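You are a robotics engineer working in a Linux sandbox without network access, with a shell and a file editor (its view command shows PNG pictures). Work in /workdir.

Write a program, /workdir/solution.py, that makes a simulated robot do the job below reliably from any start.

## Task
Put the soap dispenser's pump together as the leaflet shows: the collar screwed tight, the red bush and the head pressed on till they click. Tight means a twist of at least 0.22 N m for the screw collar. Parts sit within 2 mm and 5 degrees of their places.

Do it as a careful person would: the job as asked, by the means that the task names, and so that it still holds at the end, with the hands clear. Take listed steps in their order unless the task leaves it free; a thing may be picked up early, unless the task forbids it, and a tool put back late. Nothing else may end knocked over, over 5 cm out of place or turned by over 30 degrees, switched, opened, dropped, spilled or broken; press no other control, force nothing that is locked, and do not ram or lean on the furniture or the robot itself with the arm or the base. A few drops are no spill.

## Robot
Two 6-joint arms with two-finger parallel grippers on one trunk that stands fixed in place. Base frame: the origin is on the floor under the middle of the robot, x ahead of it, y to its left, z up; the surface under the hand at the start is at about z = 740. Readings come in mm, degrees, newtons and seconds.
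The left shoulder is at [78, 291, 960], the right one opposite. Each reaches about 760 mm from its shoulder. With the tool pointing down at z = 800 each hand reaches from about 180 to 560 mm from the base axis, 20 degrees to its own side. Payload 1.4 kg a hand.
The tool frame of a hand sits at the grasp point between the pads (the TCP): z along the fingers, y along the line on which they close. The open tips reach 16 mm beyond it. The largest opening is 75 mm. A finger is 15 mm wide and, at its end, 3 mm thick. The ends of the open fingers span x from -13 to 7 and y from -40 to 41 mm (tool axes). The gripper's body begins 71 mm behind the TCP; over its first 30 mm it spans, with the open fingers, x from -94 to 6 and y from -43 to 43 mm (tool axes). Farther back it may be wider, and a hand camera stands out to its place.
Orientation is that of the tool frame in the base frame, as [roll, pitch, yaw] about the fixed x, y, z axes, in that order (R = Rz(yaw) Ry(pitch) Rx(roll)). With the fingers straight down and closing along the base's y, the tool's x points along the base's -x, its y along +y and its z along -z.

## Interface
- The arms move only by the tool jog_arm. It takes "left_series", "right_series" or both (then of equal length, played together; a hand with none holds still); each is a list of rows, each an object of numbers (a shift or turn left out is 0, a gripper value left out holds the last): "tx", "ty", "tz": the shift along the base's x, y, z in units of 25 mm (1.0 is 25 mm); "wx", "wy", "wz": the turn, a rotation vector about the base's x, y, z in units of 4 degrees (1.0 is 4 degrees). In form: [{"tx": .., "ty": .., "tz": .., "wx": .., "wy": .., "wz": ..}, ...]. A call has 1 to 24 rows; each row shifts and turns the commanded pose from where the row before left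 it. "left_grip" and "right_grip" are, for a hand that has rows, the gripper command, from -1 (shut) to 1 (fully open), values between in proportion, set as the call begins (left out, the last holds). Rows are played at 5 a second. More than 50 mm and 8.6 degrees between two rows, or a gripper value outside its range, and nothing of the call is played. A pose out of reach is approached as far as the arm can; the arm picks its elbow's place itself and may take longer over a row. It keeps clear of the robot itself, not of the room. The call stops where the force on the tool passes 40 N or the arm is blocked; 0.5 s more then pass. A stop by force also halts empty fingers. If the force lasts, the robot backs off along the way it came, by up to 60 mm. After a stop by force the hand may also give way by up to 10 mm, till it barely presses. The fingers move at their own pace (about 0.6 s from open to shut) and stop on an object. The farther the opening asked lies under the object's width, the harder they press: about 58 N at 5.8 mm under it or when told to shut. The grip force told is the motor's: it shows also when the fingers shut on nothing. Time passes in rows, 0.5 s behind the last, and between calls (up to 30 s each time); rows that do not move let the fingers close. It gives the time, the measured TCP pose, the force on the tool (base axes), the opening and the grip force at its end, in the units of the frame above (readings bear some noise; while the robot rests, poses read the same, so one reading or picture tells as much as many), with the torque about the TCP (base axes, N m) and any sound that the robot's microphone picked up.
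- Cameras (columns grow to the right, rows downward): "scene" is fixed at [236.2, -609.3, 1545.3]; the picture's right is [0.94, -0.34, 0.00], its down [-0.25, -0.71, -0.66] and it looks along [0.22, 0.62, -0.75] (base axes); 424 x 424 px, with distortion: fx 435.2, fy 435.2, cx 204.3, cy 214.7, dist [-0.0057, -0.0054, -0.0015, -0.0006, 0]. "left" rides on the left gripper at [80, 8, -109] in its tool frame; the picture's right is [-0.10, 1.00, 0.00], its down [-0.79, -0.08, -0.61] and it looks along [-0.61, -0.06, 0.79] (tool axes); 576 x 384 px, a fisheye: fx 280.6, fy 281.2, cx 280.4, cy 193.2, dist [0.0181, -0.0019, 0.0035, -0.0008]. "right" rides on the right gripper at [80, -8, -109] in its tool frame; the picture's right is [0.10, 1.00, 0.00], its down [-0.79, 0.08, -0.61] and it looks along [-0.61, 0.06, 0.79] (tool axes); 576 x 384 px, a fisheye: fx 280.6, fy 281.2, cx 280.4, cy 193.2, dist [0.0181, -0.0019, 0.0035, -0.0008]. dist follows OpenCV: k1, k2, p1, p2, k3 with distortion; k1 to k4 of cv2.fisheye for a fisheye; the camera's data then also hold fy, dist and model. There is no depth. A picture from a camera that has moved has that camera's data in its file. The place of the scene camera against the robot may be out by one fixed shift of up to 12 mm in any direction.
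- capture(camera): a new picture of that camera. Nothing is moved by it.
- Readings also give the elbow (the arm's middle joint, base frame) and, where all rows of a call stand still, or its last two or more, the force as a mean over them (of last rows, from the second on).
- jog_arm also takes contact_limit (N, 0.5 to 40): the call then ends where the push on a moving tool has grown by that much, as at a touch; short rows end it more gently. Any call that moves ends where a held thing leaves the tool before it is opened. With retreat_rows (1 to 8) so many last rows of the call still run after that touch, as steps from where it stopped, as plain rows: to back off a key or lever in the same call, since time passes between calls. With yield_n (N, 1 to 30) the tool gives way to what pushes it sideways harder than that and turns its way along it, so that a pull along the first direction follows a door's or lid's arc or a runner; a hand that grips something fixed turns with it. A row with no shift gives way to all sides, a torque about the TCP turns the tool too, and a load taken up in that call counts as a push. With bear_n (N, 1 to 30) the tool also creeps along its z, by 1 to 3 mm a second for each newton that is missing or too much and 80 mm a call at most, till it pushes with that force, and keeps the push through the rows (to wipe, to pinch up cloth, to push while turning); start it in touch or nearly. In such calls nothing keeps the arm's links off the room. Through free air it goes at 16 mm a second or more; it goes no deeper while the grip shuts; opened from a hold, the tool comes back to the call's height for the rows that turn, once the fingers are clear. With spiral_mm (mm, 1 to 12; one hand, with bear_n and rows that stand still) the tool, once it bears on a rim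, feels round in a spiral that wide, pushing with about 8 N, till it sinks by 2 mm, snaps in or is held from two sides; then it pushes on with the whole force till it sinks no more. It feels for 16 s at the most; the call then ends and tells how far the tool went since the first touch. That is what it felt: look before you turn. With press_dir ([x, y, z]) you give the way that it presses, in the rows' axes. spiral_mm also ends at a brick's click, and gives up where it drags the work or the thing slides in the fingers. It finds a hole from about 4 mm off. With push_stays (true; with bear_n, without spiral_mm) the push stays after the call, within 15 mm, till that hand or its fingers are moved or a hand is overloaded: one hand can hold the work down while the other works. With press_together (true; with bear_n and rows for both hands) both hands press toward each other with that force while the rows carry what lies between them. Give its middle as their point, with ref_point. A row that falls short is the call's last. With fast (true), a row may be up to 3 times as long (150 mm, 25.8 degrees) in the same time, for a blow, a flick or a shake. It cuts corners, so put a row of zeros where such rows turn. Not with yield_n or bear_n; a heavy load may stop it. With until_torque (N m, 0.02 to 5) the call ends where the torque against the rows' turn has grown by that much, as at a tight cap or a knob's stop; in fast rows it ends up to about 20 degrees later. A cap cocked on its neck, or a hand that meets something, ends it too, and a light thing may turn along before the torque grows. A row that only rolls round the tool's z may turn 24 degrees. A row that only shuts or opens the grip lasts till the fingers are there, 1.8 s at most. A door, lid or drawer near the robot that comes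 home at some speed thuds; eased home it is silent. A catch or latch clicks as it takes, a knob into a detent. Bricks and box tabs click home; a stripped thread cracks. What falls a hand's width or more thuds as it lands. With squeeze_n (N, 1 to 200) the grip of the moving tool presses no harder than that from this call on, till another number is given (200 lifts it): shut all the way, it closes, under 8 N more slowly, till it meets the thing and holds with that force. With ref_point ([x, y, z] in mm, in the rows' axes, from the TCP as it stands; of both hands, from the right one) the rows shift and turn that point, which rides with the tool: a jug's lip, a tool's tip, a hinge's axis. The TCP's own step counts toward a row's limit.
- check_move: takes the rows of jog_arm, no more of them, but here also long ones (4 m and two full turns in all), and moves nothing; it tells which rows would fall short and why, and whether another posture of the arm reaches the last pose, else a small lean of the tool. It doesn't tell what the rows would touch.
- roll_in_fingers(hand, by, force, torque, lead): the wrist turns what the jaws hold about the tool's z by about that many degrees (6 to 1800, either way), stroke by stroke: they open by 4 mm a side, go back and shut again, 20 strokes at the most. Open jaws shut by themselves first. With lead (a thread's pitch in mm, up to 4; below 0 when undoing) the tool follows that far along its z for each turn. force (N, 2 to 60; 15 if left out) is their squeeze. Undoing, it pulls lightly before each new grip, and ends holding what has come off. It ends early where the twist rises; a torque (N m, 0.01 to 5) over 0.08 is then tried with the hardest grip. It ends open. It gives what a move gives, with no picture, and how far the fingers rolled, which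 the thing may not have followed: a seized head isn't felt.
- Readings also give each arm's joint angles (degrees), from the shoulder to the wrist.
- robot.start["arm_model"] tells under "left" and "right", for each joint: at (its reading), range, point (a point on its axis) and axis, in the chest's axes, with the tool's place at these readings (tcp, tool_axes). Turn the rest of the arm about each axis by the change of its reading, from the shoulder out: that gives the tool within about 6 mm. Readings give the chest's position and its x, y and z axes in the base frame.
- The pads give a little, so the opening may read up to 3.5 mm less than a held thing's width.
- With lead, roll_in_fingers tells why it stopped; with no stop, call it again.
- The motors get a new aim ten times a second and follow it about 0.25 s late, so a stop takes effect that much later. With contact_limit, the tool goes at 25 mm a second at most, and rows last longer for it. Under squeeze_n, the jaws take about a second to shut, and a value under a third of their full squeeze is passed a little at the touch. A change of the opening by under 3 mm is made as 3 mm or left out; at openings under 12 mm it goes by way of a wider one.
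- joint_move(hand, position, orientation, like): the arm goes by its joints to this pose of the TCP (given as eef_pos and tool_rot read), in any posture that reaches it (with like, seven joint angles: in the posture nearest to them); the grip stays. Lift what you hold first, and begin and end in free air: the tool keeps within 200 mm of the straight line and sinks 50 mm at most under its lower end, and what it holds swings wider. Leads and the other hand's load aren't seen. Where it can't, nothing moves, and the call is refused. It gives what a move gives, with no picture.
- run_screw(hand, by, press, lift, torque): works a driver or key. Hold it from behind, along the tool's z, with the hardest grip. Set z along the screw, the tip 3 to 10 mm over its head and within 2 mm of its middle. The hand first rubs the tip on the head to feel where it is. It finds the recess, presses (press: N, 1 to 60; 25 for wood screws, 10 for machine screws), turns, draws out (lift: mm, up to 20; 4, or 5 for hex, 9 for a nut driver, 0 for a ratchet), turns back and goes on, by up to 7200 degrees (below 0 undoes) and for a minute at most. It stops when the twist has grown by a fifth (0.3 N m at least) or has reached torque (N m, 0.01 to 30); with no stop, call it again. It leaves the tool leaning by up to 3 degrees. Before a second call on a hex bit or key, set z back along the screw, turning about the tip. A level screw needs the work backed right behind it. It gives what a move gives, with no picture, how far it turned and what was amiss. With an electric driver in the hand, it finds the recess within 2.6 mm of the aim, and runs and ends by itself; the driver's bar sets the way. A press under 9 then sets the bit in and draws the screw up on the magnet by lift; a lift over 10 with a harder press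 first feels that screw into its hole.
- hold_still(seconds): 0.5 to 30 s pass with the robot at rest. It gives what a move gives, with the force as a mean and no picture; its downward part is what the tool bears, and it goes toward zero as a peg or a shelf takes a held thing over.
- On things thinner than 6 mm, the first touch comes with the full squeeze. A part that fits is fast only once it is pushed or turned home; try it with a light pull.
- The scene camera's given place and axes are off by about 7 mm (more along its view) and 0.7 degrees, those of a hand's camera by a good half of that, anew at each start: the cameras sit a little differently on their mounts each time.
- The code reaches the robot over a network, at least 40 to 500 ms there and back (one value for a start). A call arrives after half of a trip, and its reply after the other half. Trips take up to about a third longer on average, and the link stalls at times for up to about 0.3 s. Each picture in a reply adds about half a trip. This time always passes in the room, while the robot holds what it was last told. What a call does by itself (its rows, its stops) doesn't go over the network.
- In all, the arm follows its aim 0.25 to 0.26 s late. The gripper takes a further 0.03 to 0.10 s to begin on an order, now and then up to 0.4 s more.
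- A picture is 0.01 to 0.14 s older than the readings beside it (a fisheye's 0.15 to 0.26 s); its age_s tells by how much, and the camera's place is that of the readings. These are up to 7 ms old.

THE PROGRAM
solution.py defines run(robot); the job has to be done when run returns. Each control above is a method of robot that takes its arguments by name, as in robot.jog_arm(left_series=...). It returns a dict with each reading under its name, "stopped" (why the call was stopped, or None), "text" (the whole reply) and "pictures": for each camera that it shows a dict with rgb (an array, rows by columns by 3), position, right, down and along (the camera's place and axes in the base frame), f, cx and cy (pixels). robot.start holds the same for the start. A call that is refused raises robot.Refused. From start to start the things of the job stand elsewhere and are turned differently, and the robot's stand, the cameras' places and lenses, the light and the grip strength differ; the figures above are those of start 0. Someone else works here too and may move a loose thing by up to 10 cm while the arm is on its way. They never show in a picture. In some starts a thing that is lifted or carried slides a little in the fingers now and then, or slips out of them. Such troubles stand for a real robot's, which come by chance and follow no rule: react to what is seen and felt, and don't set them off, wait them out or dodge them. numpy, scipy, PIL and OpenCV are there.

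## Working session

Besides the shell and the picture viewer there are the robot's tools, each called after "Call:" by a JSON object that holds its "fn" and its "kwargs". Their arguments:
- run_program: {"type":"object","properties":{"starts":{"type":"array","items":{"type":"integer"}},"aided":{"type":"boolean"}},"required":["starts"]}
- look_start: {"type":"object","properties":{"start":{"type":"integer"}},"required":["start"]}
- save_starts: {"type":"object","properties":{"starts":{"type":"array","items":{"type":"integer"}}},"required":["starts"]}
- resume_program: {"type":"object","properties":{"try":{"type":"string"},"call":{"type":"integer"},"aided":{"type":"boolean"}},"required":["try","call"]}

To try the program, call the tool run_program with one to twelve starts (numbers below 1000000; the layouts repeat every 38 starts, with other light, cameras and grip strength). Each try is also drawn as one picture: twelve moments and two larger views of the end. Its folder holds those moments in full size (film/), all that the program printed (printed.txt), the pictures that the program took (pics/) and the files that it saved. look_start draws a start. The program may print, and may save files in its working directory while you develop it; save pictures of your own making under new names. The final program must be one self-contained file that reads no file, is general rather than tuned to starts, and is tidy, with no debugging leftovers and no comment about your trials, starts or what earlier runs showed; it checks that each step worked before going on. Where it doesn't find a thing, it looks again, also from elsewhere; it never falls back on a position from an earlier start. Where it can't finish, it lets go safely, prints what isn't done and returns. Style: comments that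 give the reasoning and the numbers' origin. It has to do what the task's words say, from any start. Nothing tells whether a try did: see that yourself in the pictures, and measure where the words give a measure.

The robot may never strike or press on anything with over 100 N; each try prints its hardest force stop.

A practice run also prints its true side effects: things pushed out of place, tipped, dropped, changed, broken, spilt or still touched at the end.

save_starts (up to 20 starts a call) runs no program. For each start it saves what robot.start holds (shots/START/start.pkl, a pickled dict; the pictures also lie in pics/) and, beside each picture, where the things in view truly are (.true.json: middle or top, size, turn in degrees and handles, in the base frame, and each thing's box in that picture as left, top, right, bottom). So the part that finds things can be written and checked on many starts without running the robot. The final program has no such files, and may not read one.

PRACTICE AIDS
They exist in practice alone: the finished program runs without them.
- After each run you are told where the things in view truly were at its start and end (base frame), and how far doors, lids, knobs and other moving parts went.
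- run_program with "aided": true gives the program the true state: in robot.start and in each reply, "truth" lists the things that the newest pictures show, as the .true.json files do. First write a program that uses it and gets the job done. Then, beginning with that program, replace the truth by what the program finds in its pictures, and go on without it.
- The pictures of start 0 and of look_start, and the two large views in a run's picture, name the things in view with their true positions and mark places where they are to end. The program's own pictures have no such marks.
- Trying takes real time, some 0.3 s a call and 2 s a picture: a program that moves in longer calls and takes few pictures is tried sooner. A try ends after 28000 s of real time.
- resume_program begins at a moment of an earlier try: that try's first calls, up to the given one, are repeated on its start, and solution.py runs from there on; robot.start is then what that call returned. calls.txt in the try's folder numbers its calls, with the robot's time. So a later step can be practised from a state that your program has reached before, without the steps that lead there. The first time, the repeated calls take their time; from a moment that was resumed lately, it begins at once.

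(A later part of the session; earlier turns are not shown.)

```bash
cd /workdir; cat src/g_room.py src/h_eyes.py src/i_find.py
```

```text
# ======================================================================================
# Keeping clear: the arms as balls, against the things as the belief has them.
# ======================================================================================

STAND = [box('grey', (-200, 165), (-380, 380), (0, 905), 200)] + [
    cup('grey', 75, 0, 895, 1020, (x, y, 0)) for x, y, _ in SHOULDERS.values()]
FAR = 40.0          # clearances are told up to this


def finger_balls(opening):
    """Balls (x, y, z, radius) that fill the two fingers, in the tool's frame."""
    balls = []
    for z in (14.5, 12, 9, 5, 0, -6, -13, -22, -33, -46):
        radius = np.interp(z, (-58, -13, 16), (11, 3.1, 1.3))
        near, far = np.interp(z, (-58, 16), (9.5, 7)) - radius, np.interp(z, (-58, 16), (-68, -5.5)) + radius
        y = opening / 2 + radius + np.interp(z, (-58, 16), (2, 0))
        for x in np.linspace(near, far, int((near - far) / max(2 * radius, 4)) + 2):
            balls += [(x, y, z, radius), (x, -y, z, radius)]
    return np.array(balls)


def arm_balls(side, opening):
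    """Balls round an arm, by link: the fingers, their roots, the plate that these run on, the motor
    and the camera on its bracket.  They are a little larger than the things they stand for."""
    roots = [(x, y, -63, 13.5) for x in np.linspace(-84, -1, 7) for y in (opening / 2 + 15, -opening / 2 - 15)]
    plate = [(x, y, -85, 19) for x in np.linspace(-79, -9, 4) for y in np.linspace(-29, 29, 4)]
    motor = [(-44, 0, -115, 38), (-44, 0, -145, 40)]
    camera = [(x, MOUNTS[side][1, 3], z, radius) for x, z, radius in ((84, -113, 26), (55, -128, 12), (30, -130, 12), (5, -130, 12))]
    return {1: np.array([(0, 0, z, 50) for z in (180, 220)]),
            2: np.array([(0, 0, z, 48) for z in (0, 65, 130, 190, 252)]),
            4: np.array([(0, 0, 0, 48)]),
            6: np.vstack([finger_balls(opening), roots, plate, motor, camera])}


def load_balls(name):
    """Balls round a carried thing, in its own frame."""
    balls = []
    for solid in SHAPES[name]:
        if isinstance(solid, Round):
            ends = min(solid.radius / 2, (solid.high - solid.low) / 2)
            heights = np.linspace(solid.low + ends, solid.high - ends, int((solid.high - solid.low) / 10) + 2)
            balls += [(0, 0, z, solid.radius) for z in heights]
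        else:
            balls += [(*corner, 3) for corner in solid.corners]
    return np.array(balls)


def placed_balls(arm, q, opening, with_load):
    """Centres (posture, ball, xyz) and radii of an arm's balls for a stack of postures."""
    frames, sets = arm.frames(q), arm_balls(arm.side, opening)
    if with_load and arm.load:
        balls = load_balls(arm.load)
        sets[6] = np.vstack([sets[6], np.c_[carry(arm.belief.values[arm.load], balls[:, :3]), balls[:, 3]]])
    centres = [np.einsum('nij,mj->nmi', frames[:, k, :3, :3], balls[:, :3]) + frames[:, k, None, :3, 3]
               for k, balls in sets.items()]
    return np.concatenate(centres, 1), np.concatenate([balls[:, 3] for balls in sets.values()])


def ball_clearance(centres, radii, bodies):
    """The least distance, for each row of balls, to the bodies [(solids, pose)]."""
    out = np.full(centres.shape[:2], FAR)
    radii = np.broadcast_to(radii, out.shape)
    for solids, T in bodies:
        back = inverse(T)
        for solid in solids:
            near = norm(centres - carry(T, solid.middle)) < solid.extent + radii + FAR
            if near.any():
                out[near] = np.minimum(out[near], solid.distance(carry(back, centres[near])) - radii[near])
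    return out.min(1)


def standing(belief, skip=()):
    """The things that aren't in a hand, as (solids, pose)."""
    return [(SHAPES[name], belief.at(name)) for name in SHAPES
            if name in belief.values and name not in skip and belief.frames[name] not in SIDES]


def clearance(arm, q, opening=None, skip=(), with_load=False, mind_other=True):
    """How far the arm stays from everything, in each of a stack of postures (-FAR if NaN)."""
    out, real = np.full(len(q), -FAR), ~np.isnan(q).any(1)
    if real.any():
        centres, radii = placed_balls(arm, q[real], arm.opening if opening is None else opening, with_load)
        least = np.minimum((centres[..., 2] - radii).min(1) - TABLE,
                           ball_clearance(centres, radii, standing(arm.belief, skip) + [(STAND, np.eye(4))]))
        out[real] = np.minimum(least, apart(centres, radii, arm.other, arm.other.q[None]) if mind_other else FAR)
    return out


def apart(centres, radii, other, q, opening=None):
    """The least distance of each row of balls to the other arm in the postures q."""
    theirs, sizes = placed_balls(other, q, other.opening if opening is None else opening, False)
    if other.load and opening is None:
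        theirs, sizes = placed_balls(other, q, other.opening, True)
    gaps = cdist(centres.reshape(-1, 3), theirs.reshape(-1, 3)) - np.tile(sizes, len(q))
    return (gaps.min(1).reshape(len(centres), -1) - radii).min(1)


def route(arm, goal, room=14.0):
    """Postures that take the arm and its load to the posture `goal`, `room` mm clear of everything
    (less close to either end, if it begins or ends in a tight place).  None if there is no way."""
    ends = np.array([arm.q, goal])
    tight, tools = clearance(arm, ends, with_load=True), arm.frames(ends)[:, 6]

    def clear(q):
        away = norm(arm.frames(q)[:, 6, None, :3, 3] - tools[:, :3, 3])
        return clearance(arm, q, with_load=True) >= np.minimum(room, (tight - 1.5 + 0.1 * away).min(1))

    def free(a, b):
        q = a + (b - a) * np.linspace(0, 1, int(np.abs(b - a).max() / 1.2) + 2)[:, None]
        return clear(np.vstack([q[1:3], q[::7], q[-3:]])).all() and clear(q).all()

    if free(*ends):
        return [goal]
    # Stops on the way: drawn up or back from either end, and scattered round the ends and home.
    # The shortest way over them is tried, and a leg that proves blocked is struck out.
    drawn = np.array([shifted(T, d * way) for T in tools for d in (20, 50, 90, 140)
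                      for way in (EZ, -T[:3, 2], unit(EZ - T[:3, 2]))])
    raised = [q + (0, -lift, fold, lift - fold, 0, 0) for q in ends for lift, fold in ((10, 0), (20, 0), (25, 20), (40, 30))]
    scattered = np.random.default_rng(0).normal([*ends, HOME[arm.side]], (20, 12, 15, 20, 20, 20), (40, 3, 6))
    stops = np.clip(np.vstack([arm.motors_for(drawn), raised, HOME[arm.side], *scattered]), *RANGES.T)
    stops = np.vstack([ends, stops[clear(stops)]])
    legs, tried = cdist(*[stops * (1, 1, 0.8, 0.5, 0.4, 0.15)] * 2) ** 1.2 + 8, set()
    while len(tried) < 400:
        before = dijkstra(legs, indices=1, return_predecessors=True)[1]
        way = [0]
        while before[way[-1]] >= 0:
            way.append(before[way[-1]])
        if way[-1] != 1:
            return None
        for a, b in zip(way, way[1:]):
            if (a, b) not in tried:
                tried.add((a, b))
                if not free(stops[a], stops[b]):
                    legs[a, b] = legs[b, a] = np.inf
                    break
        else:
            return list(stops[way[1:]])
    return None


def bearing(arm, point):
    """The direction of a point from an arm's shoulder."""
    x, y, _ = point - SHOULDERS[arm.side]
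    return np.degrees(np.arctan2(y, x))


def hand_turn(heading, pitch):
    """The hand with its fingers down, then swung forward by `pitch`, seen to face `heading`."""
    return turn(heading * EZ) @ turn(-pitch * EY) @ np.diag([-1.0, 1, -1])


# Where an arm waits: above its own side of the table, clear of the middle.
HOME = {side: joints_for(pose((250, 40 * sign, 60), hand_turn(0, 15))) for side, sign in zip(SIDES, (1, -1))}


def travel(arm, goal, pace=35.0):
    path = None if np.isnan(goal).any() else route(arm, goal)
    if path is None:
        raise Trouble('no free way for the %s arm' % arm.side)
    stopped = arm.follow(path, pace)
    if stopped:
        raise Trouble('the %s arm stopped: %s' % (arm.side, stopped))


# ======================================================================================
# Looking: pictures go into the belief.
# ======================================================================================

def sight_blockers(arm, camera, skip=()):
    """Everything that may stand in the way of a camera at this pose, in its frame."""
    belief, back = arm.belief, inverse(camera)
    things = [(belief.shapes[name], belief.at(name)) for name in SHAPES if name in belief.values and name not in skip]
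    return [(solids, back @ T) for solids, T in things + [(gripper(arm.other.opening), arm.other.tool)]] + [
        (gripper(arm.opening), inverse(belief.values[arm.side + ' mount']))]


def learn_mount(arm, view):
    """The fingers' outline tells how the camera sits on the hand.  Only their ends are alike."""
    belief = arm.belief
    seen = belief.fixed(np.eye(4)).seen_from(belief.own(arm.side + ' mount'))
    fit = Fit(view, gripper(arm.opening), seen.T, belief.doubt(seen),
              trusted=lambda rows: (rows[:, 2] > -44) & on_rim(rows) & (np.abs(rows[:, 2] + 12.9) > 0.01))
    if fit.share > 0.6:
        belief.learn(seen, fit.info, fit.pull)
    return fit


def fit_thing(arm, view, name, noise=0.0):
    belief = arm.belief
    camera = belief.camera(arm.side)
    seen = belief.where(name).seen_from(camera)
    blockers = sight_blockers(arm, camera.T, [name])
    return seen, Fit(view, belief.shapes[name], seen.T, belief.doubt(seen) + noise, blockers)


def shift_noise(belief, name):
    """How far a thing may have shifted unnoticed: in the fingers, on the bottle or over the table."""
    frame, middle = belief.frames[name], pose(SHAPES[name][0].middle)
    if frame != 'room':
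        return adjoint(middle) @ (spread(4, 4, 4, 9, 9, 9) if frame in SIDES else spread(1, 1, 3, 3, 3, 9)) @ adjoint(middle).T
    A = adjoint(middle @ pose(R=belief.at(name)[:3, :3].T))
    return A @ spread(6, 6, 0.2, 0.3, 0.3, 5) @ A.T


def look(arm, names, view=None, steady=()):
    """Takes a picture and learns from each of the named things that is found about where the belief
    has it.  Returns name: True (found), False (in sight, but not there) or None (out of sight)."""
    view, found, belief = view or arm.photo(), {}, arm.belief
    for name in names:
        seen, fit = fit_thing(arm, view, name)
        if name not in steady and fit.count >= 15 and (fit.share < 0.75 or fit.surprise > 4):
            noise = shift_noise(belief, name)
            _, wider = fit_thing(arm, view, name, noise)
            if wider.share > max(0.65, fit.share + (0.08 if fit.surprise < 4 else -0.05)):
                belief.loosen(name, noise)
                fit = wider
        found[name] = None if fit.count < 15 else bool(fit.share > 0.6 and fit.surprise < 4)
        if found[name]:
            belief.learn(seen, fit.info, fit.pull)
    return found


def table_grey(picture):
    """The table's colour in this camera: the commonest near-grey where the table should be."""
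    view = View(picture, (100, 100, 100))
    camera = pose(picture['position'], np.c_[picture['right'], picture['down'], picture['along']])
    spots = np.array([(x, y, TABLE) for x in range(220, 640, 8) for y in range(-450, 450, 8)])
    pixels = view.pixel(carry(inverse(camera), spots))
    # The gripper fills the lower middle of the picture.
    pixels = pixels[view.shows(pixels) & (pixels[:, 1] < 150 + 0.4 * np.abs(pixels[:, 0] - 280))]
    colours = sample(view.rgb, pixels[None])[0] + 1
    grey = np.median(colours, 0)
    for _ in range(3):
        ratio = np.log(colours / grey)
        grey = np.median(colours[(np.ptp(ratio, axis=1) < 0.12) & (np.abs(ratio.mean(1)) < 0.4)], 0)
    return grey


def vantage(arm, points, headings, best_heading, avoid=None, distances=(150, 180, 220), dips=(15, 25, 35)):
    """A posture from which the arm's camera sees all the points past its own fingers.  `headings`
    and `dips` are directions of sight to choose from; `avoid` holds postures of the other arm."""
    middle, mount = np.mean(points, 0), arm.belief.values[arm.side + ' mount']
    options = np.array([(h, dip, d, aside, pitch) for h in headings for dip in dips for d in distances
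                        for aside in (-40, -25, 0, 25, 40) for pitch in range(50 - dip, 90 - dip, 10)], float)
    turns = {key: hand_turn(*key) for key in {(h + aside, pitch) for h, _, _, aside, pitch in options}}
    tools = np.tile(np.eye(4), (len(options), 1, 1))
    tools[:, :3, :3] = [turns[h + aside, pitch] for h, _, _, aside, pitch in options]
    h, dip = np.radians(options[:, :2].T)
    sight = np.c_[np.cos(h) * np.cos(dip), np.sin(h) * np.cos(dip), -np.sin(dip)]
    tools[:, :3, 3] = middle - options[:, 2:3] * sight - tools[:, :3, :3] @ mount[:3, 3]
    q = arm.motors_for(tools)
    cost = (options[:, 2] / 10 + np.abs(options[:, 0] - best_heading) / 5 + np.abs(options[:, 1] - np.median(dips)) / 5
            + np.abs(options[:, 3]) / 25 + np.abs(q[:, 4]) / 40)
    hand = [(gripper(arm.opening), np.eye(4))]
    for k in np.argsort(cost)[:np.isfinite(cost).sum()]:
        local = carry(inverse(tools[k]), points)
        seen = unit(carry(inverse(mount), local))
        # The picture spans 39 degrees up and down and 57 to the sides.
        if (np.abs(seen[:, :2]) > (0.75, 0.56)).any() or hidden(local, mount[:3, 3], hand).any():
            continue
        if clearance(arm, q[k:k + 1], mind_other=avoid is None)[0] < 16:
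            continue
        if avoid is None or apart(*placed_balls(arm, q[k:k + 1], arm.opening, False), arm.other, avoid)[0] > 22:
            return q[k]
    return None


# ======================================================================================
# Finding things.  Pictures from several places are laid over each other as a map seen from
# above: what really is at the map's height adds up, and the leaflet's drawings, the arms'
# shadows and the background do not.
# ======================================================================================

CELL = 3.0
MAP = np.stack(np.meshgrid(np.arange(170, 800, CELL), np.arange(-660, 660, CELL), indexing='ij'), -1)
BOARDS = ('long', 'short')


def camera_of(view):
    arm = view.arm
    return arm.frames(view.q)[6] @ arm.belief.values[arm.side + ' mount']


def bodies_in(view, skip):
    """The hands and the known things, as (solids, pose) in the camera's frame."""
    belief, back = view.arm.belief, inverse(camera_of(view))
    own, other = view.hands
    return [(own, inverse(belief.values[view.arm.side + ' mount']))] + [
        (solids, back @ T) for solids, T in [other, *standing(belief, skip)]]


def uncovered(view, bodies):
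    """A mask of the pixels that show none of the bodies."""
    mask = np.ones(view.light.shape, np.uint8)
    for solids, T in bodies:
        for solid in solids:
            points = carry(T, solid.edges[0][::3])
            points = points[unit(points)[:, 2] > 0.2]
            if len(points):
                cv2.fillConvexPoly(mask, cv2.convexHull(view.pixel(points).astype(np.int32)), 0)
    return cv2.erode(mask, disc(5))


def ground(belief, spots):
    """The height of the table, or of a board, at each (x, y)."""
    points = np.insert(spots, 2, TABLE + 6, -1)
    on = [SHAPES[name][0].distance(carry(inverse(belief.at(name)), points)) < 0 for name in BOARDS if name in belief.values]
    return TABLE + 12 * np.any(on, 0) + 0 * points[..., 2]


def chart(views, colour, height, skip=()):
    """How much each cell of the map, at a height above the ground, looks like a colour."""
    cells = np.dstack([MAP, ground(views[0].arm.belief, MAP) + height])
    total, weights = 0, 1e-6
    for view in views:
        points = carry(inverse(camera_of(view)), cells)
        pixels = view.pixel(points)
        free = view.shows(pixels) * sample(uncovered(view, bodies_in(view, [*BOARDS, *skip])), pixels)
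        if colour == 'steel':
            like = sample(view.wires().likeness(colour), pixels)
        else:
            like = sample(view.likeness(colour), pixels)
        if colour in ('white', 'grey'):
            # These differ from the table only by being lighter or darker than what is round them.
            light = sample(np.log(view.soft.mean(2) + 10), pixels) * (1 if colour == 'white' else -1)
            like = like * ramp(cv2.morphologyEx(light, cv2.MORPH_TOPHAT, disc(13)), 0.03, 0.25)
        weight = free * (400 / norm(points)) ** 2
        total, weights = total + weight * like, weights + weight
    return (total / (weights + 0.3)).astype(np.float32)


def find_slab(picture, length, width):
    """The pose on the table in which a rectangle stands out best from a map, and its contrast."""
    coarse = cv2.blur(picture, (2, 2))[::2, ::2]
    offsets = np.stack(np.meshgrid(*[np.arange(-41, 42) * 2 * CELL] * 2, indexing='ij'), -1)
    best = (-np.inf,)
    for yaw in range(0, 180, 3):
        R = turn(yaw * EZ)
        beyond = (np.abs(offsets @ R[:2, :2]) - (length / 2, width / 2)).max(-1)
        inside, border = beyond < 0, (beyond >= 0) & (beyond < 24)
        score = cv2.filter2D(coarse, -1, inside / inside.sum() - border / border.sum(), borderType=cv2.BORDER_REPLICATE)
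        if score.max() > best[0]:
            best = score.max(), pose(np.r_[MAP[::2, ::2].reshape(-1, 2)[score.argmax()], TABLE], R)
    return best[::-1]


def find_boards(arms, views):
    """Finds the two boards, and learns the arms' errors from how the pictures show them."""
    belief, now = arms[0].belief, [arm.q for arm in arms]
    wood, slabs = chart(views, 'wood', 12), []
    for _ in BOARDS:
        T, contrast = find_slab(wood, 290, 88)
        if contrast < 0.2:
            raise Trouble('the drying boards are not to be found')
        wood *= SHAPES['long'][0].distance(carry(inverse(T), np.insert(MAP, 2, TABLE + 6, -1))) > 15
        slabs.append(T)

    def support(name, T):
        belief.put(name, T, spread(25, 25, 0.1, 0.1, 0.1, 3) * isinstance(T, np.ndarray))
        found = []
        for view in nearest(views, belief.at(name)[:3, 3], 5):
            belief.move(view.arm.side, view.q)
            fit = fit_thing(view.arm, view, name)[1]
            found.append((fit.share * fit.count, fit.count + 1))
        log('support', name, np.divide(*np.sum(found, 0)).round(2))
        return np.divide(*np.sum(found, 0))

    def calibrate(mm):
        # A fit that starts far off may lock on to wrong edges, so none is trusted much at first.
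        slack = spread(*[mm] * 3, *[mm / 4] * 3)
        for view in views:
            belief.move(view.arm.side, view.q)
            for name in BOARDS:
                seen, fit = fit_thing(view.arm, view, name, slack)
                if fit.count > 60 and fit.share > 0.7 and fit.surprise < 4:
                    belief.learn(seen, *fit.discounted(slack))

    # Which board is which shows in its length, and which way round it lies in its pegs.
    belief.shapes.update({name: SHAPES[name][:1] for name in BOARDS})
    slabs = max(slabs, slabs[::-1], key=lambda order: sum(map(support, BOARDS, order)))
    for name, T in zip(BOARDS, slabs):
        belief.put(name, T, spread(25, 25, 0.1, 0.1, 0.1, 3))
    calibrate(9)
    calibrate(3)
    for name in BOARDS:
        belief.shapes[name], half = SHAPES[name], pose(R=turn(180 * EZ))
        if support(name, belief.own(name)) > support(name, belief.own(name) @ half):
            belief.put(name, belief.own(name) @ half, 0)
    calibrate(0.5)
    for arm, q in zip(arms, now):
        belief.move(arm.side, q)


def nearest(views, point, count):
    """The views that show a point from the least distance."""
    rated = []
    for view in views:
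        local = carry(inverse(camera_of(view)), [point])
        if view.shows(view.pixel(local), 15)[0] and not hidden(local, np.zeros(3), bodies_in(view, SHAPES))[0]:
            rated.append((norm(local[0]), view))
    return [view for _, view in sorted(rated, key=lambda pair: pair[0])[:count]]


def refine(views, name, T, doubt):
    """Fits a thing's pose to several views together.  Returns it, and the share of its outline
    that is then found.  Each camera's place counts as known to a millimetre or so."""
    slack, prior, guess = spread(1, 1, 1, 0.3, 0.3, 0.3), np.linalg.inv(doubt), T
    scenes = [(view, inverse(camera_of(view)), bodies_in(view, [name])) for view in views]
    for _ in range(3):
        fits = [Fit(view, SHAPES[name], back @ T, doubt + slack, bodies) for view, back, bodies in scenes]
        share = sum(fit.share * fit.count for fit in fits) / (sum(fit.count for fit in fits) + 10)
        terms = [fit.discounted(slack) for fit in fits if fit.share > 0.45]
        if not terms:
            break
        info, pull = map(sum, zip(*terms))
        doubt = np.linalg.inv(info + prior)
        T = nudge(T, doubt @ (pull - prior @ gap(guess, T)))
    return T, share


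def find_leaflet(views):
    """Its print is full of thin lines, like the spring.  The map shows them behind its lower edge."""
    T, contrast = find_slab(chart(views, 'steel', 0), 420, 60)
    T = T @ pose(R=turn((90 if T[0, 1] > 0 else -90) * EZ)) @ pose(-30 * EX)
    T, share = refine(nearest(views, T[:3, 3], 6), 'leaflet', T, spread(5, 25, 0.1, 0.1, 0.1, 2))
    log('leaflet', contrast, share)
    return T
```

```bash
cd /workdir; cat src/j_hands.py src/k_fit.py src/l_screw.py
```

```text
# ======================================================================================
# Taking a thing up and setting it down.
# ======================================================================================

# How each thing is held: the height on it that the fingertips reach down to, its width
# there, the squeeze (N), and how far it must rise to come free of any holder.
HOLDS = {'bottle': (127, 32, 40, 35), 'ring': (4.5, 32.8, 4, 35), 'barrel': (65, 31.5, 12, 35),
         'tube': (63, 16, 12, 72), 'ball': (2, 12, 8, 35), 'spring': (22, 17, 12, 35),
         'piston': (52, 9, 20, 35), 'bush': (7.5, 21, 30, 35), 'collar': (8, 41, 20, 35),
         'head': (13, 32, 30, 35)}
HOVER = 35.0


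def hand_on(floor, heading, pitch):
    """The tool's pose, in a part's frame, with the lowest corner of the fingertips at `floor`.
    The corner is set off from the part's axis so that the axis crosses the pads."""
    R = hand_turn(heading, pitch)
    corner, sign = ((7, 0, 15.1), -1) if pitch >= 0 else ((-6, 0, 15.1), 1)
    off = sign * np.interp(abs(pitch), (0, 45, 90), (6, 0, -4))
    return pose(turn(heading * EZ) @ (off, 0, floor) - R @ corner, R)


def strain(q):
    """A cost that grows as the wrist leaves its middle and the joints near their ends."""
    margin = np.minimum(q - RANGES[:, 0], RANGES[:, 1] - q).min(-1)
    return np.abs(q[..., 4]) / 20 + np.abs(q[..., 5]) / 60 + np.maximum(12 - margin, 0) / 3


def choose_grip(arms, name):
    """The best (arm, tool pose in the thing's frame, opening), or None."""
    floor, width, _, rise = HOLDS[name]
    T = arms[0].belief.at(name)
    if name == 'head':
        headings = [h + k for h in (0, 180) for k in (-36, -18, 0, 18, 36)]      # clear of the spout
    else:
        headings = np.degrees(np.arctan2(T[2, 1], T[2, 0])) + np.arange(0, 360, 15)
    options = np.array([(h, p) for h in headings for p in range(-40, 91, 10)])
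    grips = np.array([hand_on(floor, *option) for option in options])
    best = (np.inf, None)
    for arm in arms:
        q = np.array([arm.motors_for(shifted(T @ grips, up * EZ)) for up in (0, 5, rise)])
        for k, play in enumerate((14, 8, 4.5)):
            room = [clearance(arm, stage, width + play, [name], mind_other=False) for stage in q]
            cost = (strain(q).max(0) + np.abs(options[:, 1] - 15) / 15 + 1.5 * k
                    + np.maximum(6 - np.minimum(room[1], room[2]), 0) + norm(T[:2, 3] - SHOULDERS[arm.side][:2]) / 200)
            cost[np.min(room, 0) < 0.3] = np.inf
            if cost.min() < best[0]:
                best = cost.min(), (arm, grips[cost.argmin()], width + play)
    return best[1]


def landmarks(belief):
    return [name for name in ('long', 'short', 'bottle') if name in belief.values and belief.frames[name] == 'room']


def make_way(arm, postures):
    """Sends the other arm home if it is near where this one is going."""
    if apart(*placed_balls(arm, postures, arm.opening, True), arm.other, arm.other.q[None]).min() < 35:
        travel(arm.other, HOME[arm.other.side])


def clasp(arm, name):
    """The shut fingers leave a thing as it was, but for bringing its axis to their middle."""
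    belief, height = arm.belief, HOLDS[name][0] + 3
    held = inverse(arm.tool) @ belief.at(name)
    A = adjoint(inverse(held) @ pose(carry(held, height * EZ)))
    belief.attach(name, arm.side, A @ spread(0.3, 4, 0.3, 5, 1.5, 5) @ A.T)
    middle = belief.own(name) @ pose(height * EZ)
    across = middle.T[1, :3]
    H = np.array([np.r_[across, 0, 0, 0] / 0.15, np.r_[0, 0, 0, np.cross(EZ, across)] / 1.0])
    belief.learn(middle, H.T @ H, -H.T @ (middle.T[1, 3] / 0.15, np.degrees(across[2]) / 1.0))
    arm.load = name
    if name == 'ring':
        across = belief.values[name][1, :3]
        turned = belief.own(name) @ pose(R=swing(EY, across * (1, 1, 0)))
        belief.put(name, turned, spread(0, 0, 0, 0, 0, 3), arm.side)
        belief.shapes[name] = [Squashed(SHAPES[name][0], arm.opening / HOLDS[name][1])]


def pick(arms, name):
    """Takes a thing from where it stands.  Returns the arm that holds it."""
    belief = arms[0].belief
    choice = choose_grip(arms, name)
    if choice is None:
        raise Trouble('no hand can get at the ' + name)
    arm, grip, opening = choice
    _, width, squeeze, rise = HOLDS[name]
    log('pick', name, arm.side, 'opening', opening, 'pitch %.0f' % angle(-grip[:3, 2], EZ))
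    about = [name] + [other for other in landmarks(belief) if other != name]
    above = arm.motors_for(shifted(belief.at(name) @ grip, HOVER * EZ))
    make_way(arm, above[None])
    travel(arm, above)
    for height in (12, 0):
        if not look(arm, about)[name]:
            raise Trouble('the %s is not where it was' % name)
        arm.line(shifted(belief.at(name) @ grip, height * EZ), opening=opening)
    look(arm, [name])
    ok = arm.settle(belief.at(name) @ grip, 13 * EZ, across=1.0, along=0.7, tilt=2.5)
    log('   at grip', ok, gap(arm.tool, belief.at(name) @ grip))
    arm.fingers(0, squeeze)
    log('   shut', arm.opening, arm.reply[arm.side + '_grasp_force'])
    if abs(arm.opening - (17 if name == 'ring' else width - 1)) > 4:
        raise Trouble('the fingers did not close on the ' + name)
    clasp(arm, name)
    arm.line(shifted(arm.tool, rise * EZ))
    if not look(arm, [name])[name]:
        raise Trouble('the %s did not come along' % name)
    log('   in hand', gap(inverse(grip), belief.values[name]), arm.opening)
    return arm


def upright_at(arm, R, point):
    """The tool's pose nearest to the rotation R that holds the load upright with its foot at a point."""
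    held = arm.belief.values[arm.load]
    R = swing(R @ held[:3, 2], EZ) @ R
    return pose(point - R @ held[:3, 3], R)


def choose_heading(arm, point, rise, skip=()):
    """The hand's best rotation for holding its load upright at a point and `rise` above it."""
    first = upright_at(arm, arm.tool[:3, :3], point)[:3, :3]
    tools = np.array([upright_at(arm, turn(h * EZ) @ first, point) for h in range(0, 360, 6)])
    q = np.array([arm.motors_for(shifted(tools, up * EZ)) for up in (0, rise)])
    room = np.min([clearance(arm, stage, skip=skip, mind_other=False) for stage in q], 0)
    cost = np.where(room > 3, strain(q).max(0) + np.maximum(12 - room, 0) / 3, np.inf)
    if not np.isfinite(cost.min()):
        raise Trouble('the %s arm cannot bring the %s there' % (arm.side, arm.load))
    return tools[cost.argmin(), :3, :3]


def release(arm, frame, noise, rise=HOVER):
    name = arm.load
    arm.belief.attach(name, frame, noise)
    arm.load, arm.belief.shapes[name] = None, SHAPES[name]
    arm.fingers(HOLDS[name][1] + 9)
    arm.line(shifted(arm.tool, rise * EZ))


def stand(belief, name, height, deviation):
    """Takes in that a thing stands upright with its foot at a height."""
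    known = belief.where(name)
    R = known.T[:3, :3]
    H = np.array([np.r_[R[2], 0, 0, 0], np.r_[0, 0, 0, R[0]], np.r_[0, 0, 0, R[1]]]) / deviation
    miss = np.r_[height - known.T[2, 3], turn_vector(swing(R[:, 2], EZ))[:2]] / deviation
    belief.learn(known, H.T @ H, H.T @ miss)


def set_down(arm, spot):
    """Stands the load on the table."""
    belief, name, point = arm.belief, arm.load, np.r_[spot, TABLE]
    R = choose_heading(arm, point, HOVER, [name])
    above = arm.motors_for(upright_at(arm, R, point + HOVER * EZ))
    make_way(arm, above[None])
    travel(arm, above, 25)
    log('   force', arm.force, arm.bias)
    look(arm, [name] + landmarks(belief))
    arm.line(upright_at(arm, R, point + 6 * EZ))
    arm.settle(upright_at(arm, R, point + 4 * EZ), belief.values[name][:3, 3], across=5, along=2, tilt=1)
    arm.line(upright_at(arm, R, point - 5 * EZ), 3, free=False)
    log('   down', belief.at(name)[:3, 3], arm.force)
    release(arm, 'room', spread(3, 3, 2, 2, 2, 2))
    stand(belief, name, TABLE, 0.1)
    look(arm, [name])


# ======================================================================================
# Putting a part in.
# ======================================================================================

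# For each part, as heights of its foot above the bottle's: the rims that it must pass (whose, and
# where), where it is let go, and where it then rests.
BARREL = 77.6
MOUTH, STEM = BARREL + 80.2, 197
SEATS = {'ring': ([('bottle', 142)], 138.5, 136),
         'barrel': ([('ring', 146)], BARREL + 6, BARREL),
         'tube': ([('barrel', MOUTH), ('barrel', MOUTH - 60)], MOUTH - 62, 24),
         'ball': ([('barrel', MOUTH)], MOUTH - 0.5, 89),
         'spring': ([('barrel', MOUTH)], MOUTH - 20, 94),
         'piston': ([('barrel', MOUTH)], MOUTH - 18, 130),
         'bush': ([('piston', STEM), ('barrel', MOUTH)], MOUTH - 2, MOUTH - 5.8),
         'collar': ([('bottle', 149.5)], 140, 129),
         'head': ([('piston', STEM)], STEM - 3, STEM - 12)}


def on_axis(belief, host, height):
    """The point at a height above the bottle's foot that lies over the top of the host."""
    top = carry(belief.at(host), max(solid.high for solid in SHAPES[host]) * EZ)
    return np.r_[top[:2], belief.at('bottle')[2, 3] + height]


def watch(arm, points, postures):
    """Brings the other hand's camera to where it sees the points from the side."""
    helper, middle = arm.other, np.mean(points, 0)
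    own = bearing(helper, middle)
    q = vantage(helper, points, own + np.arange(-30, 31, 15), own, postures)
    if q is None:
        raise Trouble('no place for the second camera')
    travel(helper, q)


def foot_levers(arm):
    """How far the load's foot moves in the room for one degree of each joint."""
    foot = arm.belief.values[arm.load][:3, 3]
    return arm.tool[:3, :3] @ (adjoint(pose(-foot)) @ joint_levers(arm.q))[:3]


def foot_height(arm):
    return arm.belief.at(arm.load)[2, 3] - arm.belief.at('bottle')[2, 3]


def wiggle(arm, radius):
    """Draws the load twice round a spiral while it bears lightly on a rim, so that it finds the
    hole.  The wrist gives 5 mm to a newton, so the load's own circles are much smaller."""
    aim, steps = arm.aim, np.arange(22)
    spiral = (radius + steps[:, None] / 7) * np.c_[np.cos(0.6 * steps), np.sin(0.6 * steps)]
    aims = np.tile(aim, (24, 1))
    aims[:22, 3:5] += spiral @ np.linalg.inv(foot_levers(arm)[:2, 3:5]).T
    arm.play(aims)


def sight(arm, host):
    """Looks at the load and its host with both cameras."""
    about = [arm.load, host]
    found = [look(eye, about, steady=['spring']) for eye in (arm.other, arm)]
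    for name in about:
        if not any(f[name] for f in found):
            raise Trouble('the %s is not to be seen in its place' % name)


def enter(arm, R, host, rim, depth):
    """Lines the load up just over a rim, by both cameras, and dips it in."""
    belief, name = arm.belief, arm.load
    for _ in range(3):
        for height in (rim + 8, rim + 4):
            arm.line(upright_at(arm, R, on_axis(belief, host, height)), 6, free=False)
            sight(arm, host)
        # The shoulder alone takes it down, as every joint that moves adds to the scatter.
        way = foot_levers(arm)[:, 1]
        goal = upright_at(arm, R, on_axis(belief, host, rim) + 4 * way / way[2])
        ok = arm.settle(goal, belief.values[name][:3, 3], across=0.4, along=1.8, tilt=1.0, axis=unit(way))
        log('   lined up', ok, belief.at(name)[:3, 3] - on_axis(belief, host, rim), 'tilt %.1f' % angle(belief.at(name)[:3, 2], EZ))
        arm.step_joints(np.eye(6)[1] * (rim - depth - 1.5 - foot_height(arm)) / way[2])
        for radius in (2, 5, 5, None):
            log('   dipped', belief.at(name)[:3, 3] - on_axis(belief, host, rim), arm.force)
            if foot_height(arm) < rim - 0.7 * depth:
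                return
            if radius:
                wiggle(arm, radius)
    raise Trouble('the %s does not go into the %s' % (name, host))


def lower(arm, R, host, height):
    """Takes the load straight down, in steps so short that a snag pushes with a few newtons only."""
    belief, snags = arm.belief, 0
    for step in (6, 9, 12) + (15,) * 7:
        before = foot_height(arm)
        if before < height + 2.5:
            return
        aim = max(before - step, height)
        arm.line(upright_at(arm, R, on_axis(belief, host, aim)), 5, free=False)
        log('   lower', belief.at(arm.load)[:3, 3] - on_axis(belief, host, aim), arm.force)
        if foot_height(arm) > aim + 3:
            snags += 1
            if snags > 2:
                break
            wiggle(arm, 2)
    raise Trouble('the %s is stuck' % arm.load)


def insert(arm):
    belief, name = arm.belief, arm.load
    rims, free, _ = SEATS[name]
    (host, first), (_, last) = rims[0], rims[-1]
    above = STEM + 22 if name == 'collar' else first + 30
    R = choose_heading(arm, on_axis(belief, host, free), above - free, [name, *SEATS, 'bottle'])
    postures = arm.motors_for(np.array([upright_at(arm, R, on_axis(belief, host, h)) for h in (above, last, free)]))
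    watch(arm, [on_axis(belief, host, h) for h in (min(first, MOUTH) - 25, first, above - 10)], postures)
    travel(arm, postures[0])
    look(arm, [name])
    for host, rim in rims:
        if rim < first or name == 'collar':
            lower(arm, R, host, rim + 8)
        enter(arm, R, host, rim, min(4.5, rim - free))
    lower(arm, R, host, free)
    log('   in', belief.at(name)[:3, 3] - on_axis(belief, host, free), arm.force)
    look(arm.other, [name], steady=['spring'])
    return R


def press(arm, forces):
    """Pushes the load straight down, harder and harder, till it clicks.  Returns whether it did."""
    q, heard = arm.q, False
    for force in forces:
        aim = q + arm.bias + arm.strain_for(q, force)
        arm.play([*ramp_to(arm.aim, aim, 5), aim, aim, aim])
        log('   press', force, arm.force, arm.belief.at(arm.load)[:3, 3], arm.q - q)
        heard = bool(arm.reply.get('heard'))
        if heard:
            break
    arm.play(ramp_to(arm.aim, arm.q + arm.bias, 8))
    return heard


def seat(arm):
    belief, name = arm.belief, arm.load
    rims, _, height = SEATS[name]
    host = rims[-1][0]
    release(arm, 'bottle', np.zeros((6, 6)), 30 + 30 * (name in ('bush', 'collar')))
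    x, y, _ = carry(inverse(belief.at('bottle')), on_axis(belief, host, height))
    belief.put(name, pose((x, y, height), swing(belief.values[name][:3, 2], EZ) @ belief.values[name][:3, :3]), spread(0.5, 0.5, 1.5, 0.7, 0.7, 3), 'bottle')
    about = [name, 'bottle']
    look(arm.other, about, steady=['spring'])
    look(arm, about, steady=['spring'])
    log('   seated', belief.values[name][:3, 3], 'tilt %.1f' % angle(belief.at(name)[:3, 2], EZ))


# ======================================================================================
# Screwing the collar down.
# ======================================================================================

STACK = ['bottle', *SEATS][:-1]
WIDE = 52           # the opening with which the fingers swing back round the collar


def collar_grips(arm, centre, headings, pitches):
    """Postures with the fingers round the collar.  Their tips stay at one height while it sinks."""
    foot = np.r_[centre[:2], TABLE]
    return arm.motors_for(np.array([shifted(hand_on(143, *lean), foot) for lean in np.broadcast(headings, pitches)]))


def longest_run(good):
    edges = np.flatnonzero(np.diff(np.r_[0, good, 0])).reshape(-1, 2)
    return np.arange(*max(edges, key=np.ptp, default=(0, 0)))


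def plan_screwing(arm, foot):
    """For a bottle that stands at `foot`: how the other hand can hold its body, and which way and
    how far this one can then turn the collar.  Returns (cost, the turning arm, the holding hand's
    pose, its way back, the stroke's headings, the turning hand's pitch), or just (inf,)."""
    holder = arm.other
    holds = np.array([shifted(hand_on(floor, bearing(holder, foot) + h, pitch), foot) for h in range(-180, 180, 15)
                      for pitch, floor in ((74, 80), (78, 86), (82, 92), (67, 70), (-70, 80), (-80, 92))])
    backs = -50 * unit(holds[:, :3, 2] * (1, 1, 0))
    drawn = holds.copy()
    drawn[:, :3, 3] += backs
    q = np.array([holder.motors_for(holds), holder.motors_for(drawn)])
    room = np.min([clearance(holder, stage, OPEN, STACK, mind_other=False) for stage in q], 0)
    headings, best = bearing(arm, foot) + np.arange(130, -131, -5), (np.inf,)
    for pitch in (15, 25, 35):
        grips = collar_grips(arm, foot, headings, pitch)
        usable = clearance(arm, grips, WIDE, STACK, mind_other=False) > 10
        balls = placed_balls(arm, np.nan_to_num(grips), WIDE, False)
        for k in np.flatnonzero(room > 4):
            gaps = apart(*balls, holder, q[0, k][None], 62)
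            for margin in (8, 14):
                run = longest_run(usable & (gaps > margin))
                cost = 60 / (len(run) + 0.01) + strain(q[:, k]).max() / 4 + max(12 - room[k], 0) / 3 + (margin < 10)
                if len(run) > 7 and cost < best[0]:
                    best = cost, arm, holds[k], backs[k], headings[run], pitch
    return best


def hold_bottle(holder, hold, back):
    belief = holder.belief
    planned = belief.at('bottle')[:3, 3]
    holder.fingers(OPEN)
    travel(holder, holder.motors_for(shifted(hold, back)))
    for away in (back / 2, 0):
        look(holder, ['bottle'])
        goal = shifted(hold, belief.at('bottle')[:3, 3] - planned + away)
        holder.line(goal)
    holder.settle(goal, 10 * EZ, across=1.0, along=2, tilt=1.5)
    holder.fingers(0, 50)
    log('   holding', holder.opening)
    if abs(holder.opening - 59) > 4:
        raise Trouble('the fingers did not close on the bottle')


def twist(arm):
    """The clockwise twist that an arm's motors put on the collar, and the least of it that the other's take up."""
    return arm.reply[arm.side + '_moment'][2], -arm.reply[arm.other.side + '_moment'][2]


def tighten(arm, room):
    """Winds up the twist, for `room` degrees at most.  Returns whether it reached the mark."""
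    arm.fingers(0, 55)
    start = arm.q
    for want in (0.5, 0.7, 0.8, 0.9) + (1.0,) * 8 + (1.2,) * 8:
        arm.play([arm.q + arm.bias + arm.strain_for(arm.q, 5, want)] * 3)
        log('   tighten', want, twist(arm), (arm.q - start)[5])
        if twist(arm)[0] > 0.48 and twist(arm)[1] > 0.3:
            return True
        if norm(gap(arm.frames(start)[6], arm.tool)[3:]) > room:
            break
    return False


def swing_round(arm, path, end):
    here = norm(path - arm.q).argmin()
    arm.follow(path[np.linspace(here, end, abs(end - here) + 1).round().astype(int)])


def screw(arms):
    """One hand holds the bottle, as it would spin on the table at 0.2 N m; the other turns."""
    belief = arms[0].belief
    foot = belief.at('bottle')[:3, 3]
    plan = min((plan_screwing(arm, foot) for arm in arms), key=lambda plan: plan[0])
    if len(plan) == 1:
        raise Trouble('no room for a hand on the bottle')
    _, arm, hold, back, headings, pitch = plan
    log('screw', plan[0], arm.side, headings[[0, -1]], pitch)
    above = arm.motors_for(shifted(arm.frames(collar_grips(arm, foot, headings, pitch))[:, 6], 60 * EZ))
    entry = np.argmin(np.nan_to_num(strain(above), nan=np.inf))
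    travel(arm.other, HOME[arm.other.side])
    travel(arm, above[entry])
    look(arm, ['collar', 'bottle'])
    hold_bottle(arm.other, hold, back)
    path = collar_grips(arm, belief.at('collar')[:3, 3], headings, pitch)
    arm.line(arm.frames(path[entry])[6], opening=WIDE)
    for stroke in range(1500 // int(np.ptp(headings)) + 3):
        swing_round(arm, path, 0)
        if stroke < 3:
            look(arm, ['collar', 'bottle'])
            path = collar_grips(arm, belief.at('collar')[:3, 3], headings, pitch)
        arm.settle(arm.frames(path[0])[6], 13 * EZ, across=1.2, along=2, tilt=2)
        arm.fingers(0, 20)
        if abs(arm.opening - 40) > 3:
            raise Trouble('the fingers did not close on the collar')
        stopped = arm.follow(path[1:-4], free=False, push=5, until_torque=0.15)
        log('   stroke', stopped, twist(arm))
        tight = (stopped or twist(arm)[0] > 0.2) and tighten(arm, 20)
        arm.play([arm.q + arm.bias] * 2)
        arm.fingers(WIDE)
        if tight:
            break
    else:
        raise Trouble('the collar does not get tight')
    swing_round(arm, path, entry)
    arm.line(shifted(arm.tool, 55 * EZ))
    arm.other.fingers(OPEN)
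    arm.other.line(shifted(arm.other.tool, back))
    belief.loosen('bottle', spread(3, 3, 0, 0, 0, 10))
    belief.put('collar', pose(SEATS['collar'][2] * EZ), spread(0.5, 0.5, 3, 1, 1, 3), 'bottle')
    look(arm.other, ['bottle', 'collar'])
    log('   collar', belief.values['collar'][:3, 3])
```

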